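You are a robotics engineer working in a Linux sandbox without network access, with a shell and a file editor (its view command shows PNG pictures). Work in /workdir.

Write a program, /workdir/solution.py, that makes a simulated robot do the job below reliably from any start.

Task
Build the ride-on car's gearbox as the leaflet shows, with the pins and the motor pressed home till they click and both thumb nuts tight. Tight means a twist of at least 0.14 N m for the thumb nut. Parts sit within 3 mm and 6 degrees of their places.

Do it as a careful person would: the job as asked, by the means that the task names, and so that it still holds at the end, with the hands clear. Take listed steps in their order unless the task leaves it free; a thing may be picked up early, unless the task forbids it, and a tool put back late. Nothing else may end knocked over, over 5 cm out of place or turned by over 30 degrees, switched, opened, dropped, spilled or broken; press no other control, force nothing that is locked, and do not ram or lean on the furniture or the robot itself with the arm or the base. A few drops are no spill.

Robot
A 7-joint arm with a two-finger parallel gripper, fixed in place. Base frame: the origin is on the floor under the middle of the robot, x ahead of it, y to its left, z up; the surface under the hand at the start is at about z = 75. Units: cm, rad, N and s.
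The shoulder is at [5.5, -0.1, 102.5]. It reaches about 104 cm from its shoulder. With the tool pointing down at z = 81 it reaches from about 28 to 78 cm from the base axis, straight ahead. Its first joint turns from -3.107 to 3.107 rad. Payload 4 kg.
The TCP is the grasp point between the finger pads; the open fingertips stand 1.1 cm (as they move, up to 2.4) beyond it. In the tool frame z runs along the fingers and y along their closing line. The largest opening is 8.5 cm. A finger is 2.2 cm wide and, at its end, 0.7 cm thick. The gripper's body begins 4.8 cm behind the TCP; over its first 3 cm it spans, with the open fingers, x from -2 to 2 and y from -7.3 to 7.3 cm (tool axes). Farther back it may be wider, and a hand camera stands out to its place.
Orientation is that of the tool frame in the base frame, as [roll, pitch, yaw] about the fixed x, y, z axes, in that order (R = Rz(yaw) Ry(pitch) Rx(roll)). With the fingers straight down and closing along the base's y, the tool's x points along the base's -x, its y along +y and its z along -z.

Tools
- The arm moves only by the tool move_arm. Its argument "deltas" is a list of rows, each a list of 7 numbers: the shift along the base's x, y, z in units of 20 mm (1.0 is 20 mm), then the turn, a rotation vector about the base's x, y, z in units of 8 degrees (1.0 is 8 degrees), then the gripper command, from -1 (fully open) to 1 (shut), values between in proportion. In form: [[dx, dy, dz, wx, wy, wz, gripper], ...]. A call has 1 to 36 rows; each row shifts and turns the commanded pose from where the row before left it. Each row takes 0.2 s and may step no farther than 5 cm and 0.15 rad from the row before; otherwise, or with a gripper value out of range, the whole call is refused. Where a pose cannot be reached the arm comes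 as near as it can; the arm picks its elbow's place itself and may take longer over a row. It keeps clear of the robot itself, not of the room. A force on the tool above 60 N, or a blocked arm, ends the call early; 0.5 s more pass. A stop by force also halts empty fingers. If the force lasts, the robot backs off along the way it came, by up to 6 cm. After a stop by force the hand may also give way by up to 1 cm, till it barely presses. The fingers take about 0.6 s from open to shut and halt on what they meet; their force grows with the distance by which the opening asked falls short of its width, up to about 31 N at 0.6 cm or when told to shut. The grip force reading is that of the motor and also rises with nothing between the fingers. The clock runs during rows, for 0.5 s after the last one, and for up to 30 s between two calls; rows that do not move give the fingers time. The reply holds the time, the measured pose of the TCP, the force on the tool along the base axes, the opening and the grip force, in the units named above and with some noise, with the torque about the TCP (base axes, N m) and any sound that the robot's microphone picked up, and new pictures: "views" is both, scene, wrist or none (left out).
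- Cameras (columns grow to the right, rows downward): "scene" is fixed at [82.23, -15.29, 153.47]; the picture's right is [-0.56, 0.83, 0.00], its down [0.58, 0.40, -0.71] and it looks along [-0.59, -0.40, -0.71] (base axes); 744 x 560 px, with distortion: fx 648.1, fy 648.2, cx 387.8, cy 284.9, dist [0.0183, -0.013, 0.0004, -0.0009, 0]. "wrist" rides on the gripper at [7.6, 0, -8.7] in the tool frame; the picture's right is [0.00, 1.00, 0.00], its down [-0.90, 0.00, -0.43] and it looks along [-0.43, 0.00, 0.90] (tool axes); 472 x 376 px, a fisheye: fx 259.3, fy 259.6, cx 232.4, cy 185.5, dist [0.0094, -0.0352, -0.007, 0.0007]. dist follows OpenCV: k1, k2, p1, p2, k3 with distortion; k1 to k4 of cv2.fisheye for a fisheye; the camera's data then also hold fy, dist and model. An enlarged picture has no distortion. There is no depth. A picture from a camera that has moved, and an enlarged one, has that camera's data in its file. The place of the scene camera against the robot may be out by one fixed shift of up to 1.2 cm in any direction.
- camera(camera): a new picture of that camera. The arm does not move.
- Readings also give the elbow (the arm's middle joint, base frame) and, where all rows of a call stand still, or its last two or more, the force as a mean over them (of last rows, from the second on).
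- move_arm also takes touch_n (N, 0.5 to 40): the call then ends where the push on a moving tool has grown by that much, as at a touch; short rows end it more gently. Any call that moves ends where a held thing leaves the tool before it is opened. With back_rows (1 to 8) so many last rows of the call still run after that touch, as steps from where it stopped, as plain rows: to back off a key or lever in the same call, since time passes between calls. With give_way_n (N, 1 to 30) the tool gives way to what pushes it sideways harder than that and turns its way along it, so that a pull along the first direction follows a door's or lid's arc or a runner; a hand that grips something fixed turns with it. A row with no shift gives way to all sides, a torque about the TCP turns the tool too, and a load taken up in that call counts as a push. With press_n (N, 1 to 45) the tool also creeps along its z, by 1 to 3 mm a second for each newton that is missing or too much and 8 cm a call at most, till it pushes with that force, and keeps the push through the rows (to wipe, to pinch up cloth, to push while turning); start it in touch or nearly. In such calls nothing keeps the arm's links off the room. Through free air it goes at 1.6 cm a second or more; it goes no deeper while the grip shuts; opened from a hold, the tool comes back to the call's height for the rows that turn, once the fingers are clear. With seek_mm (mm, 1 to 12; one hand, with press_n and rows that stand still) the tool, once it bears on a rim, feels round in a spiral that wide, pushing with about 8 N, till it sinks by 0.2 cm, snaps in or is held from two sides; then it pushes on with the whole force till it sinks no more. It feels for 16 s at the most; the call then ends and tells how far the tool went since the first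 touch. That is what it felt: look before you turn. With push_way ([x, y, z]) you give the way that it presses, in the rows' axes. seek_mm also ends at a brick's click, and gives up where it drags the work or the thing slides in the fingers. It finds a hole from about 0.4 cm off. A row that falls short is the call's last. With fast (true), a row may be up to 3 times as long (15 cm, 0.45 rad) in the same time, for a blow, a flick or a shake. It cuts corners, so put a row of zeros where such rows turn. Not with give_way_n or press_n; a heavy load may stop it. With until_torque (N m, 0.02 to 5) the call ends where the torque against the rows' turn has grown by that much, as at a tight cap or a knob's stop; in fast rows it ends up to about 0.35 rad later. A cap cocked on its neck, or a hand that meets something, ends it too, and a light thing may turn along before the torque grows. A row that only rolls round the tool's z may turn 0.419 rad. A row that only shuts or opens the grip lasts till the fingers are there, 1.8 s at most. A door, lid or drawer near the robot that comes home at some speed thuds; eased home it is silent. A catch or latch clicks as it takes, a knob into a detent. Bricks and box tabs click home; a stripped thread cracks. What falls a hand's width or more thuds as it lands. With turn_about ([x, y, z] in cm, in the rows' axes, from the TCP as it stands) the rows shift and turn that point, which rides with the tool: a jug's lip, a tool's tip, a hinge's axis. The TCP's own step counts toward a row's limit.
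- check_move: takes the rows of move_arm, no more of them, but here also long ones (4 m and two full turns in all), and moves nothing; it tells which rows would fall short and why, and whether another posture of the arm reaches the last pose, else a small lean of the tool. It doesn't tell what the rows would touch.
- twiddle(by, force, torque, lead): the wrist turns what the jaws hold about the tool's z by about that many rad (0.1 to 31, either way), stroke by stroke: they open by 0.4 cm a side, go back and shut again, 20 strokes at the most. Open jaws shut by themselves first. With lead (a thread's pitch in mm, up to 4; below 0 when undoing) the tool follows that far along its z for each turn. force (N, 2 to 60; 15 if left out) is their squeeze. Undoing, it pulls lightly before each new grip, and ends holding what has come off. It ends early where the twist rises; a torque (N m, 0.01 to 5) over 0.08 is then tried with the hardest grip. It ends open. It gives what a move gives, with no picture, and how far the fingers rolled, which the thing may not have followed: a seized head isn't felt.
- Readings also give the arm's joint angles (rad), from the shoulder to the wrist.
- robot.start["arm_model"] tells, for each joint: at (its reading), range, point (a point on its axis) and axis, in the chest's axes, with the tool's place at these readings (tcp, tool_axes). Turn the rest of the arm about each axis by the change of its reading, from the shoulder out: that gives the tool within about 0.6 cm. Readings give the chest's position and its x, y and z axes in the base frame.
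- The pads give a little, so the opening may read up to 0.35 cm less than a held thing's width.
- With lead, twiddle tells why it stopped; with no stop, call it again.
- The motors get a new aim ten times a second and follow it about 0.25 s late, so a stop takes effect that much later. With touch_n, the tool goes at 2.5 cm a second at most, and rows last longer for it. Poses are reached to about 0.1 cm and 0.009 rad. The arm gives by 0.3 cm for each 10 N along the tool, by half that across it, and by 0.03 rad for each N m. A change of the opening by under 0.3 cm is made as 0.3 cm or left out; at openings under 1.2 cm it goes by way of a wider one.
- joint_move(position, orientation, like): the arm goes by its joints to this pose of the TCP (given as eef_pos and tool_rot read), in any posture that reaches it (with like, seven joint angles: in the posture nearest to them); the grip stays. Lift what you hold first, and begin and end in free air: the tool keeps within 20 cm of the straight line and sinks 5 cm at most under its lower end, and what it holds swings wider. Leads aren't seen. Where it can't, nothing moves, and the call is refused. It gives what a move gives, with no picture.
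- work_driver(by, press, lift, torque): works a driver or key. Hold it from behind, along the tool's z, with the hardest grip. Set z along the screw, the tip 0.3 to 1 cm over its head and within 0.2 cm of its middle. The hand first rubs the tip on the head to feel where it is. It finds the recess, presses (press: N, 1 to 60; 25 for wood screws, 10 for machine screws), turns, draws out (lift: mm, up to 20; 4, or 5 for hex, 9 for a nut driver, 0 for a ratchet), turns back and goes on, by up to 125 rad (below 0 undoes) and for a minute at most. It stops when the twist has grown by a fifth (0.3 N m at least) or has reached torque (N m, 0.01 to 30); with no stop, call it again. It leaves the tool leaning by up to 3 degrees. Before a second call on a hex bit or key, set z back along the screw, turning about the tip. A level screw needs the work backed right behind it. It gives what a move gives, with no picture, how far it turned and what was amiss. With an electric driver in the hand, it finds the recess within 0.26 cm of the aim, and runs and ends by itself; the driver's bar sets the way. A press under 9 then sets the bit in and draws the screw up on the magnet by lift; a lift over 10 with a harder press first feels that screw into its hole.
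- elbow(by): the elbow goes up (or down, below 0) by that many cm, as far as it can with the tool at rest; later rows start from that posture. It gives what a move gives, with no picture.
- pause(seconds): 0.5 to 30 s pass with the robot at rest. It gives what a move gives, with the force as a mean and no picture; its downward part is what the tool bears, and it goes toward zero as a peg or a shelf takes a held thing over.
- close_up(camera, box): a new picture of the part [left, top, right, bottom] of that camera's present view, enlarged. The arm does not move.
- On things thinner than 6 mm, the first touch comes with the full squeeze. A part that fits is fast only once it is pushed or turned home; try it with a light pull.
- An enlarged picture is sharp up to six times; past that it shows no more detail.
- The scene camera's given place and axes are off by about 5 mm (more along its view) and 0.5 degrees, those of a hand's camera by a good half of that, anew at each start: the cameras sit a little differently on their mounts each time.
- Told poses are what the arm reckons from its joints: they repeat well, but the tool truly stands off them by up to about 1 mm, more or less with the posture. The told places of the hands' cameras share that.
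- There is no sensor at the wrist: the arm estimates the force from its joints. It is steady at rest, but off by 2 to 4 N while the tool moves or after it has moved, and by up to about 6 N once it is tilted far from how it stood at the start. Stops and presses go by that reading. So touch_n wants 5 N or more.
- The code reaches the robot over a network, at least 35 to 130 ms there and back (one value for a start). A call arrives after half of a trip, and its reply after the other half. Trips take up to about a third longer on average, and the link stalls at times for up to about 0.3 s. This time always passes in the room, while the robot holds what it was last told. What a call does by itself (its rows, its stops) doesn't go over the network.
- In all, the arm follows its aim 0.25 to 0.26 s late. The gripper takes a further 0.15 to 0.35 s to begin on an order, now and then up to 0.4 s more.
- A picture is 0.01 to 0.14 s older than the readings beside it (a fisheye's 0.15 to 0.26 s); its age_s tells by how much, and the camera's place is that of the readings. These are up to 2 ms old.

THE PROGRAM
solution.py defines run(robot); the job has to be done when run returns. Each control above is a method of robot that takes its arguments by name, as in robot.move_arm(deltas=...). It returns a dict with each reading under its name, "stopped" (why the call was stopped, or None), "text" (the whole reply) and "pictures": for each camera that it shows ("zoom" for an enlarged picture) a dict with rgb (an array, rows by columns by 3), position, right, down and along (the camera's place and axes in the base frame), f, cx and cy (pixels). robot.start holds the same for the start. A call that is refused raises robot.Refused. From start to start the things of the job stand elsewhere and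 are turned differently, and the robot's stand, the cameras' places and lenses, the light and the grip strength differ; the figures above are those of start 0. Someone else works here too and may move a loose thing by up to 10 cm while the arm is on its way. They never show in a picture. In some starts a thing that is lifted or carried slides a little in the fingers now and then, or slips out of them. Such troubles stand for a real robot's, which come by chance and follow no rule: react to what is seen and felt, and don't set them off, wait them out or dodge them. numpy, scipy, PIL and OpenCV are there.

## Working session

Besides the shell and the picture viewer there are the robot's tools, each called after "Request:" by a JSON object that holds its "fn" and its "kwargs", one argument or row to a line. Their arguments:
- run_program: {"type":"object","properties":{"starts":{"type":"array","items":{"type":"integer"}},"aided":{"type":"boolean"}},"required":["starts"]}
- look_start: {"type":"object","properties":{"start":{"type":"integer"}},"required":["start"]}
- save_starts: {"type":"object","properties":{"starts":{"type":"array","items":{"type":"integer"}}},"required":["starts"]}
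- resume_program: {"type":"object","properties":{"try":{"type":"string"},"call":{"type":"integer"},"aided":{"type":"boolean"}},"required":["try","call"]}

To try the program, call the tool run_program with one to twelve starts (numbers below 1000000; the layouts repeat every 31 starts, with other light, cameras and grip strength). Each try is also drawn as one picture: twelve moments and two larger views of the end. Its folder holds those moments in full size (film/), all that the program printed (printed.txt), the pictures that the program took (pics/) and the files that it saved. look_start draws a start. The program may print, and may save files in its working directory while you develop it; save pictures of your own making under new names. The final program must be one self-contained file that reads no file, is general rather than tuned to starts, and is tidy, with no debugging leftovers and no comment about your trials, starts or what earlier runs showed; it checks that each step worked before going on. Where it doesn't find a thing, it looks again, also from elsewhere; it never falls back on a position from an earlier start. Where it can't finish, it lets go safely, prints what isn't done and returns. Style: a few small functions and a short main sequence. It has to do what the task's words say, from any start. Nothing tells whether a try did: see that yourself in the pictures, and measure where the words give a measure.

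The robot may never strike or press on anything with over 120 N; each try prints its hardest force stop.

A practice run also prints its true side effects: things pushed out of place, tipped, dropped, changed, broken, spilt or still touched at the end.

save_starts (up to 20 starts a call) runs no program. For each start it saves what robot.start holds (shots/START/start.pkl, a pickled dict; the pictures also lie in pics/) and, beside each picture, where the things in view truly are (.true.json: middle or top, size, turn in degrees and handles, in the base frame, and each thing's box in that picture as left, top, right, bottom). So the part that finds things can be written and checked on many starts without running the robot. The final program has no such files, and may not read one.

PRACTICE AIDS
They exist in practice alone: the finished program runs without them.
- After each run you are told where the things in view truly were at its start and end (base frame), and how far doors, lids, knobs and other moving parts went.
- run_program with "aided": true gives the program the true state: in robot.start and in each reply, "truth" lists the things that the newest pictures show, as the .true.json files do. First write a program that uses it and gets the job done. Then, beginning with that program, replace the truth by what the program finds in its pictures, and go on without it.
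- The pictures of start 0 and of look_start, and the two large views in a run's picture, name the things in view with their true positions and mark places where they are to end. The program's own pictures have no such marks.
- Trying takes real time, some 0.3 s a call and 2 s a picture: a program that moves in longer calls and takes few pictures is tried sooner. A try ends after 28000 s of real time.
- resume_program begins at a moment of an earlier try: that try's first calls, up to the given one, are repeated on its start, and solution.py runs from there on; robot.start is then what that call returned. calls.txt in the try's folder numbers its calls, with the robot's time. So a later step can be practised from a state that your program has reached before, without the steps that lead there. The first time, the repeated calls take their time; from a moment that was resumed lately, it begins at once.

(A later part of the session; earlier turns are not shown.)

```bash
cd /workdir && cat dev/src/2_vision.py
```

```text
# ---------------------------------------------------------------- matching models to pictures

def visible(points, eye, placed):
    """Which points none of the placed shapes hides from the eye."""
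    seen = np.ones(len(points), bool)
    for shape, place in placed:
        local, lens = apply(inv(place), points), point(inv(place), eye)
        rays = (lens - local) / norm(lens - local, axis=1)[:, None]
        near = seen & (norm(np.cross(shape.centre - local, rays), axis=1) < shape.radius)
        if near.any():
            seen[near] = ~shape.hides(local[near], lens)
    return seen


class Camera:
    """A camera's error: its pose is the true one in the frame of the told one."""

    def __init__(self):
        self.pose, self.wood = np.eye(4), np.array(WOOD)


class View:
    """An enlarged picture, with the camera and the hand as they stood."""

    def __init__(self, picture, camera, tool, opening):
        self.picture, self.camera, self.tool = picture, camera, tool
        axes = np.c_[picture['right'], picture['down'], picture['along']]
        self.told = pose(picture['position'], Rotation.from_matrix(axes).as_rotvec())
        self.hand = Body('hand', hand_shape(round(min(opening, 8.5), 1)), place=tool)
        self.log = np.log(picture['rgb'].astype(np.float32) + 8)
        self.size = np.array(self.log.shape[1::-1])

    @property
    def pose(self):
        return self.told @ self.camera.pose

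    def project(self, points):
        """The pixels of points, and the centimetres that a pixel spans there."""
        local, picture = apply(inv(self.pose), np.atleast_2d(points)), self.picture
        scale = np.maximum(local[:, 2], 1) / picture['f']
        return local[:, :2] / scale[:, None] + [picture['cx'], picture['cy']], scale

    def covers(self, pixels, margin=3):
        return ((pixels > margin) & (pixels < self.size - 1 - margin)).all(-1)

    def edges(self, shape, place, others):
        """A placed shape's edge points that show here, with their normals in the picture."""
        eye = point(inv(place), self.pose[:3, 3])
        local = shape.edges(eye)
        local = local[~shape.hides(local[:, :3], eye)]
        points = apply(place, local[:, :3])
        pixels, _ = self.project(points)
        tangents = self.project(apply(place, local[:, :3] + .01 * local[:, 3:]))[0] - pixels
        normals = tangents[:, ::-1] * [1, -1] / (norm(tangents, axis=1)[:, None] + 1e-9)
        placed = [(body.shape, body.where(self.tool)) for body in (self.hand, *others)]
        shown = self.covers(pixels) & visible(points, self.pose[:3, 3], placed)
        return local[shown, :3], normals[shown]


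def chroma(log):
    return np.stack([log[..., 0] - log[..., 1], log[..., 2] - log[..., 1], log.mean(-1)], -1)


def likeness(log, colour, camera):
    """How much each pixel is like a colour, from 0 to 1."""
    misses = (chroma(log) - camera.wood - colour.mean) / colour.spread
    return np.exp(-.5 * np.sum(misses ** 2, -1)).astype(np.float32)


def sample(image, pixels):
    x, y = np.moveaxis(pixels, -1, 0).astype(np.float32)
    return cv2.remap(image, x, y, cv2.INTER_LINEAR, borderMode=cv2.BORDER_REPLICATE)


class Patch:
    """A part of a picture at a shape's grain, on which poses of that shape are scored."""
    WAYS = 12

    def __init__(self, view, shape, centre, reach, others):
        (middle,), (scale,) = view.project(centre)
        self.view, self.shape, self.others = view, shape, others
        self.step, self.slack = shape.grain / scale, int(1.4 * reach / shape.grain) + 1
        cells = np.arange(2 * (int(1.25 * shape.radius / shape.grain) + self.slack) + 7)
        self.corner = middle - cells.mean() * self.step
        pixels = self.corner + self.step * np.stack(np.meshgrid(cells, cells), -1)
        log = sample(cv2.GaussianBlur(view.log, (0, 0), max(.7, self.step / 2)), pixels)
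        inside = view.covers(pixels, 1)
        self.colour = likeness(log, shape.colour, view.camera) * inside if shape.colour else None
        dy, dx = np.gradient(log, axis=(0, 1))
        slopes = np.array([norm(dx * np.cos(a) + dy * np.sin(a), axis=2) for a in circle(self.WAYS) / 2])
        steepest = slopes.max(0) + 1e-6
        lines = (slopes / steepest) ** 8 * steepest ** 2 / (steepest ** 2 + .03 ** 2) * inside
        lines = np.array([cv2.GaussianBlur(line, (0, 0), .9) for line in lines], np.float32)
        self.lines = sliding_window_view(lines - lines.mean(0), (2 * self.slack + 1,) * 2, (1, 2))

    def cells(self, points):
        return np.round((self.view.project(points)[0] - self.corner) / self.step).astype(np.int32)

    def edge_scores(self, place):
        """For each shown edge point, how well it lies on a line, at each shift of the picture."""
        local, normals = self.view.edges(self.shape, place, self.others)
        x, y = np.clip(self.cells(apply(place, local)) - self.slack, 0, self.lines.shape[1] - 1).T
        ways = np.round(np.arctan2(normals[:, 1], normals[:, 0]) / np.pi * self.WAYS).astype(int)
        return self.lines[ways % self.WAYS, y, x]

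    def colour_scores(self, place):
        """The shape's colour inside its outline less that just outside, at each shift."""
        whole, paint = np.zeros((2, *self.colour.shape), np.uint8)
        for painted, hull in self.shape.hulls:
            corners = cv2.convexHull(self.cells(apply(place, hull)))
            for mask in (whole, paint)[:1 + painted]:
                cv2.fillConvexPoly(mask, corners, 1)
        band = cv2.dilate(whole, np.ones((7, 7))) - whole
        kernel = np.float32(paint / (paint.sum() + 1) - band / (band.sum() + 1))
        inner = slice(self.slack, -self.slack)
        return cv2.matchTemplate(self.colour.astype(np.float32), kernel[inner, inner], cv2.TM_CCORR)

    def scores(self, place):
        edges = self.edge_scores(place)
        scores = 3 * (edges - .05).sum(0) / (len(edges) / 2 + .3 * len(self.shape.rims) + 20)
        return scores if self.colour is None else scores + .5 * self.colour_scores(place)

    def score(self, place):
        return self.scores(place)[self.slack, self.slack]


def match_edges(view, body, others, reach):
    """A body's edge points and their normals, with the pixels of the edges found near them."""
    place = body.where(view.tool)
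    local, normals = view.edges(body.shape, place, others)
    if not len(local):
        return local, normals, normals
    pixels, scale = view.project(apply(place, local))
    span = max(2, reach / scale.mean())
    steps = np.linspace(-span, span, 25)
    image = cv2.GaussianBlur(view.log, (0, 0), max(.9, span / 7))
    profiles = sample(image, pixels[:, None] + steps[:, None] * normals[:, None])
    slopes = norm(np.gradient(profiles, axis=1), axis=2)
    left, middle, right = slopes[:, :-2], slopes[:, 1:-1], slopes[:, 2:]
    peaks = (middle > left) & (middle >= right) & (middle > .006)
    best = np.argmax(peaks * np.sqrt(middle) * np.exp(-(steps[1:-1] / span) ** 2), 1)
    rows = np.arange(len(best))
    exact = steps[1:-1] + span / 24 * (left - right) / np.minimum(left - 2 * middle + right, -1e-9)
    found = peaks[rows, best]
    return local[found], normals[found], (pixels + exact[rows, best, None] * normals)[found]


def match_whole(view, body, others, reach):
    """The same, from the shift of the picture at which the whole body fits best."""
    place = body.where(view.tool)
    local, normals = view.edges(body.shape, place, others)
    patch = Patch(view, body.shape, point(place, body.shape.centre), reach, others)
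    shift = np.array(cv2.minMaxLoc(np.float32(patch.scores(place)))[3]) - patch.slack
    return local, normals, view.project(apply(place, local))[0] + shift * patch.step


def edge_equations(view, body, match, free, tolerance):
    """Weighted misses of matched edge points, and their derivatives by the free poses."""
    local, normals, targets = match
    place, camera = body.where(view.tool), view.pose
    points = apply(place, local)
    pixels, scale = view.project(points)
    misses = np.sum((targets - pixels) * normals, 1) * scale
    seen = apply(inv(camera), points)
    slopes = np.c_[normals, -np.sum(normals * seen[:, :2], 1) / seen[:, 2]] @ camera[:3, :3].T
    rows = np.zeros((len(points), len(free), 6))
    for thing, sign, frame, origin in ((body, 1, body.frame(view.tool), place),
                                       (view.camera, -1, view.told, camera)):
        if thing in free:
            moments = np.cross(points - origin[:3, 3], slopes)
            rows[:, free.index(thing)] = sign * np.c_[slopes @ frame[:3, :3], moments @ frame[:3, :3]]
    variance = (.012 ** 2 + (.3 * scale) ** 2) * max(1, len(points) / 40)
    weights = (variance * (1 + (misses / tolerance) ** 2) ** 2) ** -.5
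    return np.c_[rows.reshape(len(points), 6 * len(free)), misses] * weights[:, None]


def fit(views, spreads, world, jump=0, reaches=(.25, .15, .1, .07, .05, .05)):
    """Moves bodies and cameras, each within its spread, till the edges lie on the pictures'."""
    free = list(spreads)
    starts, firmness = [thing.pose for thing in free], 1 / np.concatenate(list(spreads.values()))
    pairs = [(view, body) for view in views for body in free if isinstance(body, Body)]
    for match, reach in [(match_whole, jump)] * (jump > 0) + [(match_edges, r) for r in reaches]:
        matches = [match(view, body, [b for b in world if b is not body], reach) for view, body in pairs]
        for _ in range(4):
            strain = np.concatenate([difference(s, thing.pose) for s, thing in zip(starts, free)])
            system = np.concatenate(
                [np.c_[np.diag(firmness), -strain * firmness]]
                + [edge_equations(*pair, found, free, reach / 2) for pair, found in zip(pairs, matches)])
            steps = np.linalg.lstsq(system[:, :-1], system[:, -1], rcond=None)[0]
            for thing, step in zip(free, steps.reshape(-1, 6)):
                thing.pose = nudged(thing.pose, step)


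def agreement(views, body, world):
    """How well the pictures bear out a body's pose."""
    others, scores = [b for b in world if b is not body], []
    for view in views:
        place = body.where(view.tool)
        scores.append(Patch(view, body.shape, point(place, body.shape.centre), 0, others).score(place))
    return np.mean(scores)


def search(views, body, world, guesses, reach, rise=1.0):
    """Puts a body at the best pose near one of the guesses and tells how well that agrees."""
    shape, others = body.shape, [b for b in world if b is not body]
    centre = point(guesses, shape.centre).mean(0)
    patches = [Patch(view, shape, centre, np.hypot(reach, rise) + 1, others) for view in views]
    level = np.arange(-reach, reach + 1e-6, shape.grain * 1.3)
    shifts = grid(level, level, np.linspace(-rise, rise, 2 * round(rise / shape.grain / 3) + 1))
    cells = [np.clip(p.cells(centre + shifts) - p.cells(centre) + p.slack, 0, 2 * p.slack).T for p in patches]
    peaks = []
    for guess in guesses:
        total = sum(patch.scores(guess)[y, x] for patch, (x, y) in zip(patches, cells))
        peaks.append((total.max(), pose(shifts[total.argmax()]) @ guess))
    tried, results = [], []
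    for _, place in sorted(peaks, key=lambda peak: -peak[0]):
        axis = place[:3, 2 if shape.symmetric else 0]
        if len(tried) < 5 and all(axis @ other < .9 for other in tried):
            tried.append(axis)
            body.pose = place
            fit(views, {body: (1, 1, 1, .3, .3, .3)}, world, reaches=shape.grain * np.array([3, 2, 1.5, 1, .7]))
            results.append((np.mean([patch.score(body.pose) for patch in patches]), body.pose))
    score, body.pose = max(results, key=lambda result: result[0])
    return score


def resting_poses(shape, spot):
    """The ways in which a shape may lie with its middle over a spot on the board or the table."""
    if shape.symmetric:
        tilts = np.radians([12, 25, 38, 52, 66, 78, 90, 105, 120, 135, 150, 165])
        turns = [about(Y, np.array([0, np.pi]))] + [
            about(Z, circle(round(22 * np.sin(angle)) + 2)) @ about(Y, angle) for angle in tilts]
    else:
        turns = [about(Z, circle(60))]
    turns = np.concatenate(turns)
    places = np.r_[spot[:2], 0] - point(turns, shape.centre)
    places[:, 2] = BOARD_Z - BOARD_THICKNESS / 2 - apply(turns, shape.hull)[..., 2].min(1)
    return pose(places) @ turns


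def colour_spots(view, shape, frame, extent, count):
    """Where the picture has patches of a shape's colour and size, on a plane of the frame."""
    cell, size = .2, min(shape.radius, 5)
    xs, ys = (np.arange(low, high, cell) for low, high in extent)
    points = apply(frame, grid(xs, ys, [shape.centre[2]]))
    pixels = view.project(points)[0].reshape(len(xs), len(ys), 2)
    image = likeness(cv2.GaussianBlur(view.log, (0, 0), 1), shape.colour, view.camera)
    plane = sample(image, pixels) * np.float32(view.covers(pixels))
    blobs = (cv2.GaussianBlur(plane, (0, 0), .5 * size / cell)
             - cv2.GaussianBlur(plane, (0, 0), 1.5 * size / cell))
    blobs = (blobs * (blobs == cv2.dilate(blobs, np.ones((15, 15))))).ravel()
    return [(blobs[i], points[i]) for i in np.argsort(-blobs)[:count] if blobs[i] > .04]
```

```bash
cd /workdir && cat dev/src/3_arm.py
```

```text
# ---------------------------------------------------------------- the arm

SHOULDER = np.array([6, 0, 102.5])
UPPER_ARM, FOREARM, HAND = 42.08, 31.44, 30.95
LENS = np.array([7.6, 0, -8.7])
LENS_POSE = pose(LENS) @ about(Y, -.4448) @ about(Z, np.pi / 2)
SAFE_Z = BOARD_Z + 8.4      # above the studs and all that stands on the board
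ROOM = 3.0                  # a gap this wide counts as free


def wrist_of(tools):
    return point(tools, (0, 0, -HAND)) - SHOULDER


def heading_of(vectors):
    return np.arctan2(vectors[..., 1], vectors[..., 0])


def strain(tools):
    """How awkward tool poses are for the arm with its elbow up; infinite out of reach."""
    wrist = wrist_of(tools)
    span = norm(wrist, axis=-1)
    cosine = (span ** 2 + FOREARM ** 2 - UPPER_ARM ** 2) / (2 * span * FOREARM)
    slope = np.arccos(wrist[..., 2] / span) + np.arccos(np.clip(cosine, -1, 1))
    hand = inv(about(Z, heading_of(wrist)) @ about(Y, slope)) @ tools
    roll = np.arctan(hand[..., 1, 2] / (hand[..., 0, 2] + 1e-9))
    hand = about(Z, -roll) @ hand
    bend = np.arctan2(hand[..., 0, 2], hand[..., 2, 2])
    twist = heading_of(-(about(Y, -bend) @ hand)[..., 0])
    reached = ((span > 26.3) & (span < 71.7) & (abs(bend) < 1.9) & (abs(twist) < 2.7)
               & (norm((tools[..., :3, 3] - SHOULDER)[..., :2], axis=-1) > 20))
    cost = .05 * twist ** 4 / 4 + .4 * roll ** 2 + 2 * np.maximum(.35 - bend, 0) + .2 * np.maximum(span - 68, 0)
    return np.where(reached, cost, np.inf)


def posture(tool):
    """A tool pose as position, lean, and twist against the arm's heading."""
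    lean = swing(-Z, tool[:3, 2])
    twist = heading_of((pose(turn=-lean) @ tool)[:, 0]) - heading_of(wrist_of(tool))
    return np.r_[tool[:3, 3], lean, (twist + np.pi) % (2 * np.pi) - np.pi]


def tools_at(postures):
    """The tool poses of postures, drawn in or pushed out to where the arm reaches."""
    tools = pose(postures[:, :3], postures[:, 3:6]) @ DOWN
    wrist = wrist_of(tools)
    flat, rise = norm(wrist[:, :2], axis=1), wrist[:, 2]
    wanted = np.clip(flat, np.sqrt(np.maximum(26 ** 2 - rise ** 2, 225)), np.sqrt(72 ** 2 - rise ** 2))
    tools[:, :2, 3] += wrist[:, :2] * (wanted / flat - 1)[:, None]
    return tools @ about(Z, -heading_of(wrist) - postures[:, 6])


def eased(change, step):
    """Fractions of a move that starts and ends gently, in rows of about step at the most."""
    rows = int(1.5 * max(norm(change[:3]) / step, norm(change[3:]) / .13)) + 1
    return (1 - np.cos(np.linspace(0, np.pi, rows + 1)[1:, None])) / 2


def leg(start, end):
    return start + eased(end - start, 3.5) * (end - start)


def clearance(points, tools, bodies):
    """For each tool pose, the least gap between points that ride with it and the bodies."""
    cloud = apply(tools, points)
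    gaps = np.full(cloud.shape[:-1], ROOM)
    for body in bodies:
        near = norm(cloud - body.centre, axis=-1) < body.shape.radius + ROOM
        gaps[near] = np.minimum(gaps[near], body.distance(cloud[near]))
    return gaps.min(-1)


def crowding(gaps, least=.1):
    return np.where(gaps > least, .3 / np.maximum(gaps, least) - .3 / ROOM, np.inf)


class Arm:
    """The robot, with the pose that it was last told, what it holds and its cameras."""

    def __init__(self, robot):
        self.robot, self.lenses = robot, robot.start['pictures']
        self.cameras = {'wrist': Camera(), 'scene': Camera()}
        self.load, self.opening, self.clicked = None, 8.5, False
        self.read(robot.start)
        self.aim = self.tool

    def read(self, reply):
        self.reply, self.width = reply, reply['grip_width']
        self.tool = pose(reply['eef_pos'], Rotation.from_euler('xyz', reply['tool_rot']).as_rotvec())
        self.clicked |= 'snap' in reply['text']

    def call(self, control, **arguments):
        """Uses a control that moves the arm by itself; tells why it stopped."""
        self.read(getattr(self.robot, control)(**arguments))
        self.aim = self.tool
        return self.reply['stopped'] or ''

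    def follow(self, path, hold=1, **options):
        """Goes through tool poses; tells whether a touch ended the move early."""
        steps, last = [], self.aim
        for target in list(path) + [path[-1]] * hold:
            change, last = difference(last, target), target
            count = int(max(norm(change[:3]) / 4.8, norm(change[3:]) / .145)) + 1
            steps += [change / count] * count
        for first in range(0, len(steps), 36):
            rows = [[*(step[:3] / 2), *np.degrees(step[3:] / 8), 1 - self.opening / 4.25]
                    for step in steps[first:first + 36]]
            self.read(self.robot.move_arm(deltas=np.array(rows).tolist(), **options))
            if self.reply['stopped']:
                break
        stopped = self.reply['stopped'] or ''
        self.aim = self.tool if stopped else last
        if self.load and self.width < .2:
            self.let_go()
            raise Setback('it slipped out of the fingers')
        if stopped and 'as much as was ask' not in stopped:
            raise Setback(stopped)
        return bool(stopped)

    def glide(self, target, step=1.0, **options):
        """Goes straight to a pose."""
        change = difference(self.aim, target)
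        return self.follow([nudged(self.aim, part * change) for part in eased(change, step)], **options)

    def grip(self, opening):
        self.opening = min(opening, 8.5)
        self.follow([self.aim], hold=2)

    def let_go(self):
        self.load.pose, self.load.held, self.load = self.load.where(self.tool), False, None

    def outline(self):
        """Points on the hand and on what it holds, in the tool frame."""
        points = hand_shape(round(min(max(self.width, self.opening), 8.5), 1)).skin
        return np.r_[points, apply(self.load.pose, self.load.shape.skin)] if self.load else points

    def travel(self, target, obstacles):
        """Goes up, over the things on the board and down to a pose."""
        start, end, points = posture(self.aim), posture(target), self.outline()
        start[6] += 2 * np.pi * round((self.reply['joint angles'][6] - start[6]) / (2 * np.pi))
        routes = []
        for extra, power in ((0, 1), (0, 3), (0, .4), (8, 1), (8, 3), (8, .4), (18, 1)):
            parts = np.r_[[[0]], eased(end - start, 3.5)]
            over = start + (end - start) * parts ** np.repeat([1, power], [3, 4])
            lowest = apply(tools_at(over), points)[..., 2].min(1)
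            over[:, 2] += np.maximum(SAFE_Z + extra - lowest, 0)
            routes.append((clearance(points, tools_at(over), obstacles).min(), over))
            if routes[-1][0] > 1:
                break
        over = max(routes, key=lambda route: route[0])[1]
        self.follow([*tools_at(np.r_[leg(start, over[0]), over[1:], leg(over[-1], end)]), target])
        if norm(difference(self.tool, target) * np.repeat([1, 15], 3)) > .6:
            self.aim = self.tool
            raise Setback('the arm did not get there')

    def settle(self, target, local):
        """Goes to a pose, and repeats small moves till a point of the tool frame is right over its place."""
        wanted = point(target, local)
        for attempt in range(8):
            self.glide(target, step=.4)
            miss = (wanted - point(self.tool, local)) * [1, 1, 0]
            if norm(miss) < .025 + .004 * attempt:
                return
            target = pose(.6 * miss) @ target

    def eye(self, name, tool):
        """The true pose of a camera."""
        lens = self.lenses[name]
        axes = Rotation.from_matrix(np.c_[lens['right'], lens['down'], lens['along']]).as_rotvec()
        return (tool @ LENS_POSE if name == 'wrist' else pose(lens['position'], axes)) @ self.cameras[name].pose

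    def zoom(self, name, target, half):
        """An enlarged picture round a point, in a list that is empty if the camera does not cover it."""
        lens, local = self.lenses[name], point(inv(self.eye(name, self.tool)), target)
        off_axis = np.arctan2(norm(local[:2]), local[2])
        spread = off_axis if name == 'wrist' else np.tan(min(off_axis, 1.5))
        pixel = [lens['cx'], lens['cy']] + lens['f'] * spread * local[:2] / (norm(local[:2]) + 1e-9)
        size, half = lens['rgb'].shape[1::-1], max(20, lens['f'] * np.arctan(half / norm(local)))
        low, high = np.clip(pixel - half, 0, size), np.clip(pixel + half, 0, size)
        if (high - low).min() < 25:
            return []
        picture = self.robot.close_up(camera=name, box=np.r_[low, high].astype(int).tolist())['pictures']['zoom']
        return [View(picture, self.cameras[name], self.tool, self.width)]
```

```bash
cd /workdir && cat dev/src/4_job.py
```

```text
# ---------------------------------------------------------------- the things of the job

# A part starts to go in with its origin at the mouth, a point of the base. It has caught at
# the depth bite and is home at the depth travel. It is measured at the height hover.
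Seat = namedtuple('Seat', 'base mouth travel bite hover')
Grasp = namedtuple('Grasp', 'tool width cost')

FOUND = .55                                     # the agreement at which a thing counts as seen
FIXED = (.08, .08, .03, .002, .002, .004)       # how far the clamped case may have shifted
STANDING = (.12, .12, .06, .015, .015, .015)
IN_HAND = (.15, .05, .15, .01, .04, .01)
SCENE_SHIFT = (.15, .15, .05, .0002, .0002, .0002)
PLAY = 1.3                                      # how much wider than a part the fingers open


class Cell:
    """The arm and what is known of the things round it."""

    def __init__(self, robot):
        self.arm = Arm(robot)
        self.board, self.fittings = Body('board', BOARD), Body('fittings', FITTINGS)
        self.case, self.leaflet = Body('case', CASE), Body('leaflet', LEAFLET)
        self.pins = [Body(f'pin {n + 1}', PIN, Seat(self.case, boss, boss[2] - .3, .15, .7))
                     for n, boss in enumerate(BOSSES)]
        gears = [Body(name, shape, Seat(pin, (0, 0, 5.2), 5.5 - boss[2], .3, .7))
                 for (name, shape), pin, boss in zip(GEARS.items(), self.pins, BOSSES)]
        cover = Body('cover', COVER, Seat(self.case, (0, 0, 3.68), 1.55, .35, .7))
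        nuts = [Body(f'thumb nut {n + 1}', NUT, Seat(self.case, (*stud, 7.1), 1.2, .3, .7))
                for n, stud in enumerate(STUDS)]
        motor = Body('motor', MOTOR, Seat(cover, (*MOTOR_AXIS, 3.77), 1.85, 1.0, 1.4))
        self.parts = [*self.pins, *gears, cover, *nuts, motor]
        self.to_do = list(self.parts)

    @property
    def world(self):
        return [body for body in (self.board, self.fittings, self.case, self.leaflet, *self.parts)
                if body.pose is not None]

    def obstacles(self, *but):
        return [body for body in self.world if not body.held and body not in but]

    def go(self, target):
        self.arm.travel(target, self.obstacles())


def mouth_of(part):
    return point(part.seat.base.pose, part.seat.mouth)


def depth_of(part, tool):
    return mouth_of(part)[2] - part.where(tool)[2, 3]


def engaged(part):
    """Whether a part that is not held stands in its seat, if not yet home."""
    return (norm((part.pose[:3, 3] - mouth_of(part))[:2]) < .3 and tilt(part.pose) < .1
            and part.seat.bite - .15 < depth_of(part, None) < part.seat.travel + .4)


def at_home(part):
    return engaged(part) and depth_of(part, None) > part.seat.travel - .22


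# ---------------------------------------------------------------- finding things

def viewpoints(target, distance, twists, leans):
    """Tool poses from which the wrist camera sees a point, clear above the fingers."""
    twist, lean = grid(twists, leans).T
    turns = about(Z, heading_of(target - SHOULDER)) @ about(Y, -lean) @ about(Z, twist) @ DOWN
    return pose(target - point(turns, LENS + distance * np.array([-.2, 0, .98]))) @ turns


def look(cell, target, distance, half, sides=(0,), twists=np.arange(-2, 2.1, .5), slant=0):
    """Wrist pictures of a point, taken about from above and from places side by side."""
    tools = viewpoints(target, distance, twists, np.arange(-.6, 1, .1))
    stations = tools[:, None] @ pose(np.multiply.outer(sides, Y))
    rays = tools[:, :3, :3] @ [-.2, 0, .98]
    outward = np.arcsin(rays[:, :2] @ (target - SHOULDER)[:2] / norm((target - SHOULDER)[:2]))
    gaps = clearance(cell.arm.outline(), stations, cell.obstacles())
    cost = (strain(stations) + crowding(gaps, 1)).max(1) + 4 * (outward - slant) ** 2 + .1 * abs(
        np.array([posture(tool)[6] for tool in tools]))
    if not np.isfinite(cost.min()):
        raise Setback('there is no place to look from')
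    views = []
    for station in stations[cost.argmin()]:
        cell.go(station)
        views += cell.arm.zoom('wrist', target, half)
    return views


def spot_case(cell):
    """Finds the case roughly in the scene camera's picture."""
    arm, case = cell.arm, cell.case
    view, = arm.zoom('scene', point(arm.eye('scene', None), 100 * Z), 200)
    results = [(0, None)]
    for _, spot in colour_spots(view, CASE, pose(BOARD_Z * Z), ((-40, 80), (-80, 80)), 10):
        if 28 < norm((spot - SHOULDER)[:2]) < 72:
            guesses = raised(resting_poses(CASE, spot), BOARD_THICKNESS / 2)
            results.append((search([view], case, [], guesses, 4, rise=0), case.pose))
    score, place = max(results, key=lambda result: result[0])
    case.pose = place if place is None else pose([*place[:2, 3], BOARD_Z], heading_of(place[:, 0]) * Z)
    return score > FOUND / 2


def measure_case(cell):
    """Measures the case, and with it the wrist camera's error, from four sides."""
    case, centre = cell.case, cell.case.centre - 2 * Z
    views = look(cell, centre, 30, 13, twists=[0])
    if search(views, case, [], case.pose @ about(Z, circle(2)), 3, rise=0) < FOUND:
        return False
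    centre = case.centre - 2 * Z
    for twist, distance, slant in ((-1.6, 22, 0), (1.6, 22, 0), (0, 22, -.35)):
        views += look(cell, centre, distance, 10.5, twists=[twist], slant=slant)
    case.pose = pose([*case.pose[:2, 3], BOARD_Z], heading_of(case.pose[:, 0]) * Z)
    fit(views, {case: (1, 1, .03, .001, .001, .05), views[0].camera: (.3, .3, .3, .01, .01, .01)}, [case], jump=1.2)
    return agreement(views, case, [case]) > FOUND


def find_case(cell):
    """Finds the case; where the arm may hide it, swings the arm aside and looks again."""
    arm, start = cell.arm, posture(cell.arm.tool)
    arm.call('elbow', by=30)
    for turn in (.7, -.7, 0):
        if spot_case(cell) and measure_case(cell):
            cell.board.pose = cell.fittings.pose = cell.case.pose
            return
        cell.case.pose = None
        heading = heading_of(start[:3] - SHOULDER) + turn
        cell.go(about(Z, heading) @ pose((38, 0, 108)) @ DOWN)
    raise Setback('the case was not found')


def overview(cell, shift=0):
    """Wrist pictures that cover the board and its surroundings."""
    stations = apply(cell.board.pose, grid(np.array([-33, -11, 11, 33]) + shift, [2], [0]))
    return [view for station in stations for view in look(cell, station, 42, 25)]


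def measure_bench(cell, views):
    """Measures the board, its colour, the scene camera's error and the leaflet."""
    arm, board = cell.arm, cell.board
    fit(views, {board: (.3, .3, .01, .001, .001, .02)}, cell.world, reaches=(.5, .3, .2))
    cell.fittings.pose = board.pose
    scene = arm.zoom('scene', board.pose[:3, 3], 45)
    wood = apply(board.pose, grid(np.arange(-30, 30), np.arange(-12, 12), [0]))
    for group in (views, scene):
        colours = [sample(view.log, view.project(wood)[0][None])[0, view.covers(view.project(wood)[0])]
                   for view in group]
        group[0].camera.wood = np.median(chroma(np.concatenate(colours)), 0)
    still, free = (.001,) * 3 + (.0001,) * 3, (.8, .8, .8, .01, .01, .01)
    fit(scene + arm.zoom('scene', cell.case.centre, 11), {cell.case: still, scene[0].camera: free}, cell.world, jump=2.5)
    guess = board.pose @ pose((16, 17.5, -BOARD_THICKNESS), (1.067, 0, 0))
    cell.leaflet.pose = guess
    search(scene + views, cell.leaflet, cell.world, guess[None], 14, rise=0)


def examine(cell, part, views, spot, reach):
    """Searches pictures for a part near a spot, on the bench or on top of the gearbox."""
    guesses, rise = resting_poses(part.shape, spot), 1.0
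    if (abs(point(inv(cell.case.pose), spot)[:2]) < (10.5, 6)).all():
        guesses, rise = raised(guesses, 4), 4.2
    return search(views, part, cell.world, guesses, reach, rise)


def taken(cell, part):
    """Whether another part of the same kind is known to be there."""
    return any(norm(body.centre - part.centre) < 1 for body in cell.obstacles(part) if body.shape is part.shape)


def survey(cell, views):
    """Finds the loose parts roughly, by colour and then by shape."""
    loose = [part for part in cell.to_do if part.shape.colour]
    for part in loose:
        part.pose = None
    for part in loose:
        spots, results = [], [(FOUND / 2, None)]
        for _, spot in sorted((spot for view in views for spot in colour_spots(
                view, part.shape, cell.board.pose, ((-48, 48), (-22, 26)), 4)), key=lambda spot: -spot[0]):
            if len(spots) < 5 and all(norm(spot - other) > max(2, part.shape.radius) for other in spots):
                spots.append(spot)
        for spot in spots:
            near = sorted(views, key=lambda view: norm(view.project(spot)[0] - view.size / 2))[:2]
            near = [view for view in near if view.covers(view.project(spot)[0], 0).all()]
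            score = examine(cell, part, near, spot, 2 + part.shape.radius / 3)
            if not taken(cell, part):
                results.append((score, part.pose))
        part.pose = max(results, key=lambda result: result[0])[1]


def inspect(cell, part):
    """Measures a part from close by; tells whether it is still about where it was."""
    spot, size = part.centre, part.shape.radius
    views = look(cell, spot, 21 + size / 2, size + 2.5, sides=(-5, 5))
    if examine(cell, part, views, spot, 2) < FOUND or taken(cell, part):
        return False
    fit(views, {part: (.3, .3, .3, .1, .1, .1)}, cell.world, reaches=(.1, .07, .05, .05))
    if tilt(part.pose) < .045:
        part.pose = nudged(part.pose, np.r_[0, 0, 0, swing(part.pose[:3, 2], Z)])
    return True


def find(cell, part):
    """Finds a part where it was last seen, or else anywhere round the board."""
    for shift in (0, 6, None):
        if part.pose is not None and inspect(cell, part):
            return
        part.pose = None
        if shift is not None:
            survey(cell, overview(cell, shift))
    raise Setback('it was not found')


# ---------------------------------------------------------------- choosing grasps

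def pad_fit(handle, leans):
    """Shifts of the pads against a handle's middle, and for each lean how poorly they hold it."""
    across, depth = grid(np.arange(-.8, .81, .2), np.arange(-.4, 1.6, .05)).T
    length = handle.high - handle.low
    line = np.linspace(-length / 2, length / 2, 40)[:, None, None]
    x, z = line * np.sin(leans)[:, None] - across, -line * np.cos(leans)[:, None] - depth
    held = np.mean((abs(x) < 1.08) & (z < 0) & (z > -3.7), 0)
    cost = 3 * (1 - held) + .6 * abs(across) + .5 * abs(depth - length / 2)
    return np.c_[across, 0 * across, depth - fingertip(handle.width)], np.where(held * length > .22, cost, np.inf)


def grasps(cell, part):
    """The grasps, as tool poses in the part's frame, that the arm can make where it lies."""
    leans, found = np.radians(np.arange(-144, 145, 6)), []
    for handle in part.shape.handles:
        shifts, pad_cost = pad_fit(handle, leans)
        tips = np.concatenate([grid([-1.1, 0, 1.1], [-half - .7, -half, half, half + .7], [fingertip(handle.width)])
                               for half in (handle.width / 2 + .1, (handle.width + PLAY) / 2)])
        middle = pose((handle.x, handle.y, (handle.low + handle.high) / 2))
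        frames = middle @ about(Z, handle.headings)[:, None] @ DOWN @ about(Y, leans)
        slant = np.pi - tilt(part.pose @ frames)
        usable = (slant < 1.1) & np.isfinite(strain(part.pose @ frames))
        for heading, lean in zip(*np.nonzero(usable)):
            tools = frames[heading, lean] @ pose(shifts)
            cost = np.where(clearance(tips[12:], part.pose @ tools, [part]) > .13, pad_cost[lean], np.inf)
            cost[clearance(tips, part.pose @ tools, [cell.board]) < .1] = np.inf
            found.append(Grasp(tools[cost.argmin()], handle.width, cost.min() + handle.cost
                               + 2.5 * abs(leans[lean]) + .6 * slant[heading, lean] ** 2))
    return [grasp for grasp in found if np.isfinite(grasp.cost)]


def approach_cost(cell, part, grasp):
    """What it costs to come in to a grasp and to lift the part from there."""
    hand, tool = hand_shape(round(min(grasp.width + PLAY, 8.5), 1)).skin, part.pose @ grasp.tool
    tools = np.r_[tool @ pose(np.outer([0, -2, -4], Z)), [raised(tool, 3)]]
    gaps = clearance(hand, tools, cell.obstacles(part, cell.board))
    body = clearance(hand[hand[:, 2] < -1.5], tools[:1], [part, cell.board])
    return (strain(tools) + crowding(np.minimum(gaps, body - .3))).max()


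def best_seating(cell, part, held, width):
    """The cost and the turn about the upright of the best way to bring a held part home."""
    turns = about(Z, circle(24) if part.shape.symmetric else circle(1))
    homes = pose(mouth_of(part) - part.seat.travel * Z - cell.case.pose[:3, 3]) @ cell.case.pose @ turns
    tools, hand = homes @ inv(held), hand_shape(round(min(width + .8, 8.5), 1)).skin
    gaps = np.minimum(*clearance(hand, raised(tools, [[0], [2]]), cell.obstacles(part)))
    scene = cell.arm.eye('scene', None)[:3, 3] - mouth_of(part)
    facing = np.cos(heading_of(tools[:, :3, 0]) - heading_of(scene))
    cost = strain(raised(tools, [[0], [8]])).max(0) + crowding(gaps) + .6 * (1 + facing)
    return cost.min(), turns[cost.argmin()]


def choose_grasp(cell, part):
    """The best grasp from which the part can go in, else the best to set it down anew with."""
    options = []
    for grasp in sorted(grasps(cell, part), key=lambda grasp: grasp.cost):
        if options and grasp.cost > min(cost for cost, _ in options):
            break
        cost = grasp.cost + approach_cost(cell, part, grasp)
        if np.isfinite(cost):
            options.append((cost + min(best_seating(cell, part, inv(grasp.tool), grasp.width)[0], 6), grasp))
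    if not options:
        raise Setback('the hand cannot get at it')
    return min(options, key=lambda option: option[0])[1]


# ---------------------------------------------------------------- handling

def pick(cell, part):
    """Takes a part, after a last look at whether it is still there."""
    arm, grasp = cell.arm, choose_grasp(cell, part)
    arm.opening = min(grasp.width + PLAY, 8.5)
    cell.go(part.pose @ grasp.tool @ pose(-4 * Z))
    views = arm.zoom('wrist', part.centre, part.shape.radius + 1)
    fit(views, {part: (.15, .15, .04, .01, .01, .01)}, cell.world)
    if agreement(views, part, cell.world) < FOUND * .7:
        raise Setback('it is no longer there')
    target = part.pose @ grasp.tool
    arm.glide(target, step=.45, touch_n=7)
    if norm(arm.tool[:3, 3] - target[:3, 3]) > .3:
        raise Setback('the fingers met something')
    arm.grip(0)
    if abs(arm.width - grasp.width) > .3:
        raise Setback('the fingers missed it')
    slip = (inv(arm.tool) @ target)[:3, 3] * [1, 0, 1]
    part.pose, part.held, arm.load = pose(slip) @ inv(grasp.tool), True, part
    arm.glide(raised(arm.aim, 3))


def release(arm, rise):
    """Opens the fingers a little and draws the hand back."""
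    arm.glide(raised(arm.aim, arm.tool[2, 3] - arm.aim[2, 3]), hold=0)
    if arm.load:
        arm.let_go()
    arm.grip(arm.width + .8)
    arm.glide(arm.aim @ pose(-rise * Z))


def free_spot(cell, part):
    """A place on the board with room round it, at an easy reach."""
    spots = apply(cell.board.pose, grid(np.arange(-27, 28, 1.5), np.arange(-7, 10, 1.5), [.5]))
    room = np.min([body.distance(spots) for body in cell.obstacles(part, cell.board)], 0)
    reach = norm((spots - SHOULDER)[:, :2], axis=1)
    return spots[np.argmax(np.minimum(room, part.shape.radius + 4) - .1 * abs(reach - 55))] - .5 * Z


def set_down(cell, part):
    """Puts a held part on a free spot, as nearly upright as the hand can lean."""
    arm, spot = cell.arm, free_spot(cell, part)
    upright = np.arctan2(-part.pose[0, 2], -part.pose[2, 2])
    heading, lean = grid(circle(24), np.clip(upright, -1.1, 1.1) * np.linspace(.6, 1, 11)).T
    turns = about(Z, heading) @ DOWN @ about(Y, lean)
    places = spot - point(turns @ part.pose, part.shape.centre)
    places[:, 2] = spot[2] - apply(turns @ part.pose, part.shape.hull)[..., 2].min(1)
    tools, hand = pose(places) @ turns, hand_shape(round(min(arm.width + .8, 8.5), 1)).skin
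    gaps = np.minimum(clearance(np.r_[hand, arm.outline()], tools, cell.obstacles(cell.board)),
                      clearance(hand[hand[:, 2] < -1.5], tools, [cell.board]) - .3)
    cost = strain(raised(tools, [[0], [6]])).max(0) + crowding(gaps) + 6 * tilt(tools @ part.pose)
    if not np.isfinite(cost.min()):
        raise Setback('there is no room to set it down')
    cell.go(raised(tools[cost.argmin()], 1.5))
    arm.glide(raised(arm.aim, -1.7), step=.25, touch_n=5)
    release(arm, 4)


def seating_pose(cell, part, turn, depth, offset=(0, 0)):
    """The tool pose that has a held part at some depth in its seat."""
    place = cell.case.pose @ turn
    place[:3, 3] = mouth_of(part) + [*offset, -depth]
    return place @ inv(part.pose)


def sight_seat(cell, part, turn):
    """Carries a held part to where the wrist camera sees its seat past it, and measures both."""
    arm, mouth = cell.arm, mouth_of(part)
    tool = seating_pose(cell, part, turn, mouth[2] - SAFE_Z)
    marks = mouth + (.4 + part.shape.radius / 3) * about(Z, circle(8))[:, :3, 0]
    hand = hand_shape(round(arm.width, 1))
    for back, way in grid([0, 2, 3.5, 5, 7, 10, 13], np.radians([180, 90, -90])):
        heading = heading_of(tool[:3, 0]) + way
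        station = pose(back * np.array([np.cos(heading), np.sin(heading), 0])) @ tool
        seen = visible(marks, point(station, LENS), [(hand, station), (part.shape, station @ part.pose)])
        if seen.all() and np.isfinite(strain(station)):
            break
    cell.go(station)
    views = arm.zoom('wrist', mouth, part.shape.radius + 1.5)
    fit(views, {part.seat.base: spread_of(part.seat.base)}, cell.world)
    held = arm.zoom('wrist', point(part.where(arm.tool), part.shape.centre), part.shape.radius + 1.2)
    fit(held, {part: IN_HAND}, cell.world, jump=.8)
    return views


def spread_of(base):
    return STANDING if base.shape is PIN else FIXED


def measure_gap(cell, part, seat_views):
    """Measures a held part against its seat just below it, with both cameras."""
    arm, base = cell.arm, part.seat.base
    centre, size = point(part.where(arm.tool), part.shape.centre), part.shape.radius + 1.2
    views = seat_views + arm.zoom('wrist', centre, size) + arm.zoom('scene', centre - Z, size + 1)
    fit(views, {part: IN_HAND, base: spread_of(base), arm.cameras['scene']: SCENE_SHIFT}, cell.world)


def lower(arm, part, depth, step):
    """Lowers a held part toward a depth till it bears; tells the depth that it got to."""
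    arm.glide(raised(arm.aim, depth_of(part, arm.aim) - depth), step=step, touch_n=6)
    return depth_of(part, arm.tool)


def enter(cell, part, turn):
    """Brings a held part into the mouth of its seat, measuring anew after each miss."""
    arm, seat = cell.arm, part.seat
    seat_views = sight_seat(cell, part, turn)
    cell.go(seating_pose(cell, part, turn, -seat.hover))
    offsets = [(0, 0)] * 3 + [r * np.array([np.cos(a), np.sin(a)]) for r, a in grid([.1, .19], circle(5) * 2)]
    for offset in offsets:
        measure_gap(cell, part, seat_views)
        arm.settle(seating_pose(cell, part, turn, -.2, offset), part.pose[:3, 3])
        if lower(arm, part, seat.bite + .35, .15) > seat.bite:
            return
        arm.glide(raised(arm.aim, depth_of(part, arm.aim) + seat.hover))
    raise Setback('it does not go in')


def slide_home(arm, part, depth):
    """Lowers a held part to a depth, turning it to and fro where teeth stand on teeth."""
    for sweep in (.35, -.7, .7, -.7, .9, -1.1, 0):
        if lower(arm, part, depth + .3, .25) > depth - .13 or not sweep:
            return
        arm.glide(raised(arm.aim, arm.tool[2, 3] - arm.aim[2, 3] - .2), hold=0)
        axis = pose(part.where(arm.aim)[:3, 3])
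        arm.follow(axis @ about(Z, np.linspace(0, sweep, int(abs(sweep) / .06))) @ inv(axis) @ arm.aim)


def press(arm, stroke):
    """Pushes down in small steps till there is a click, or the force or the stroke is used up."""
    floor = arm.tool[2, 3] - stroke
    while not arm.clicked and arm.tool[2, 3] > floor and arm.tool[2, 3] - arm.aim[2, 3] < 1.45:
        arm.follow([raised(arm.aim, -.15)], hold=2)


def check(cell, part):
    """Measures a part that was just let go, from where the hand is."""
    arm, base, size = cell.arm, part.seat.base, part.shape.radius + 1.5
    views = arm.zoom('wrist', part.centre, size) + arm.zoom('scene', part.centre, size + 1)
    fit(views, {part: (.15, .15, .3, .02, .02, .02), base: spread_of(base), arm.cameras['scene']: SCENE_SHIFT}, cell.world)
    if agreement(views[:1], part, cell.world) < FOUND * .6 or not engaged(part):
        raise Setback('it does not stand in its seat')


def insert(cell, part, turn):
    arm, seat = cell.arm, part.seat
    enter(cell, part, turn)
    if part.shape is not PIN:
        slide_home(arm, part, seat.travel - (.5 if part.shape is NUT else .1 if part.shape is MOTOR else 0))
    if part.shape in (PIN, MOTOR):
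        press(arm, seat.travel - depth_of(part, arm.tool) + .4)
    release(arm, 4.5)
    part.pose[2, 3] = max(part.pose[2, 3], mouth_of(part)[2] - seat.travel)
    check(cell, part)


def stand_over(cell, part, height, opening):
    """Brings the fingertips straight down over a part's axis, to some height above its foot."""
    arm = cell.arm
    tools = pose(point(part.pose, height * Z) + fingertip(opening) * Z) @ about(Z, circle(24)) @ DOWN
    gaps = clearance(hand_shape(opening).skin, tools, cell.obstacles(part))
    twists = np.array([posture(tool)[6] for tool in tools])
    target = tools[np.argmin(strain(tools) + crowding(gaps, -9) * 0 + abs(twists))]
    arm.opening = opening
    cell.go(raised(target, 2.5))
    arm.settle(raised(target, 1), (0, 0, 0))
    arm.glide(raised(arm.aim, -1), step=.25, touch_n=7)


def press_home(cell, part):
    """Presses a part that has not yet clicked with the shut fingertips."""
    arm = cell.arm
    left = part.seat.travel - depth_of(part, None)
    stand_over(cell, part, part.shape.hull[:, 2].max() + .3, 0)
    press(arm, left + .9)
    arm.glide(raised(arm.tool, 4))
    part.pose = raised(part.pose, -left) if arm.clicked else part.pose
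    check(cell, part)
    if not arm.clicked:
        raise Setback('it has not clicked')


def tighten(cell, nut):
    """Runs a thumb nut down its stud till the twist reaches 0.2 N m."""
    arm = cell.arm
    stand_over(cell, nut, .55, 3.2)
    for _ in range(8):
        stopped = arm.call('twiddle', by=31, force=15, torque=.2, lead=.8)
        if stopped:
            break
    arm.opening = arm.width
    arm.glide(raised(arm.aim, 4))
    nut.pose[2, 3] = mouth_of(nut)[2] - nut.seat.travel
    check(cell, nut)
    if 'torque asked for' not in stopped:
        raise Setback('it is not tight')


def attempt(cell, part):
    """One go at a part; tells whether it is home."""
    find(cell, part)
    if not (at_home(part) or engaged(part) and part.shape in (PIN, NUT, MOTOR)):
        pick(cell, part)
        cost, turn = best_seating(cell, part, part.pose, cell.arm.width)
        if not np.isfinite(cost):
            return False
        cell.arm.clicked = False
        insert(cell, part, turn)
    if part.shape is NUT:
        tighten(cell, part)
    elif part.shape in (PIN, MOTOR) and not cell.arm.clicked:
        press_home(cell, part)
    return at_home(part)


def clear_hand(cell):
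    """Sets down what the hand holds, and draws the hand up."""
    arm = cell.arm
    for _ in range(3):
        try:
            if arm.load:
                set_down(cell, arm.load)
            else:
                release(arm, 0)
                cell.go(raised(arm.aim, max(0, SAFE_Z + 6 - arm.aim[2, 3])))
            return
        except Setback as setback:
            print(f'clearing the hand: {setback}')


def install(cell, part):
    cell.arm.clicked = False
    for _ in range(7):
        try:
            if attempt(cell, part):
                return
        except Setback as setback:
            print(f'{part.name}: {setback}')
        clear_hand(cell)
    raise Setback(f'the {part.name} is not in place')


def prepare(cell):
    find_case(cell)
    views = overview(cell)
    measure_bench(cell, views)
    for pin, hole in zip(cell.pins, RACK):
        pin.pose = cell.board.pose @ pose((*hole, 0))
    survey(cell, views)


def run(robot):
    cell = Cell(robot)
    try:
        prepare(cell)
        while cell.to_do:
            install(cell, cell.to_do[0])
            cell.to_do.pop(0)
    except (Setback, robot.Refused) as setback:
        print(f'Stopped: {setback}. Not done:', ', '.join(part.name for part in cell.to_do))
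    clear_hand(cell)
```

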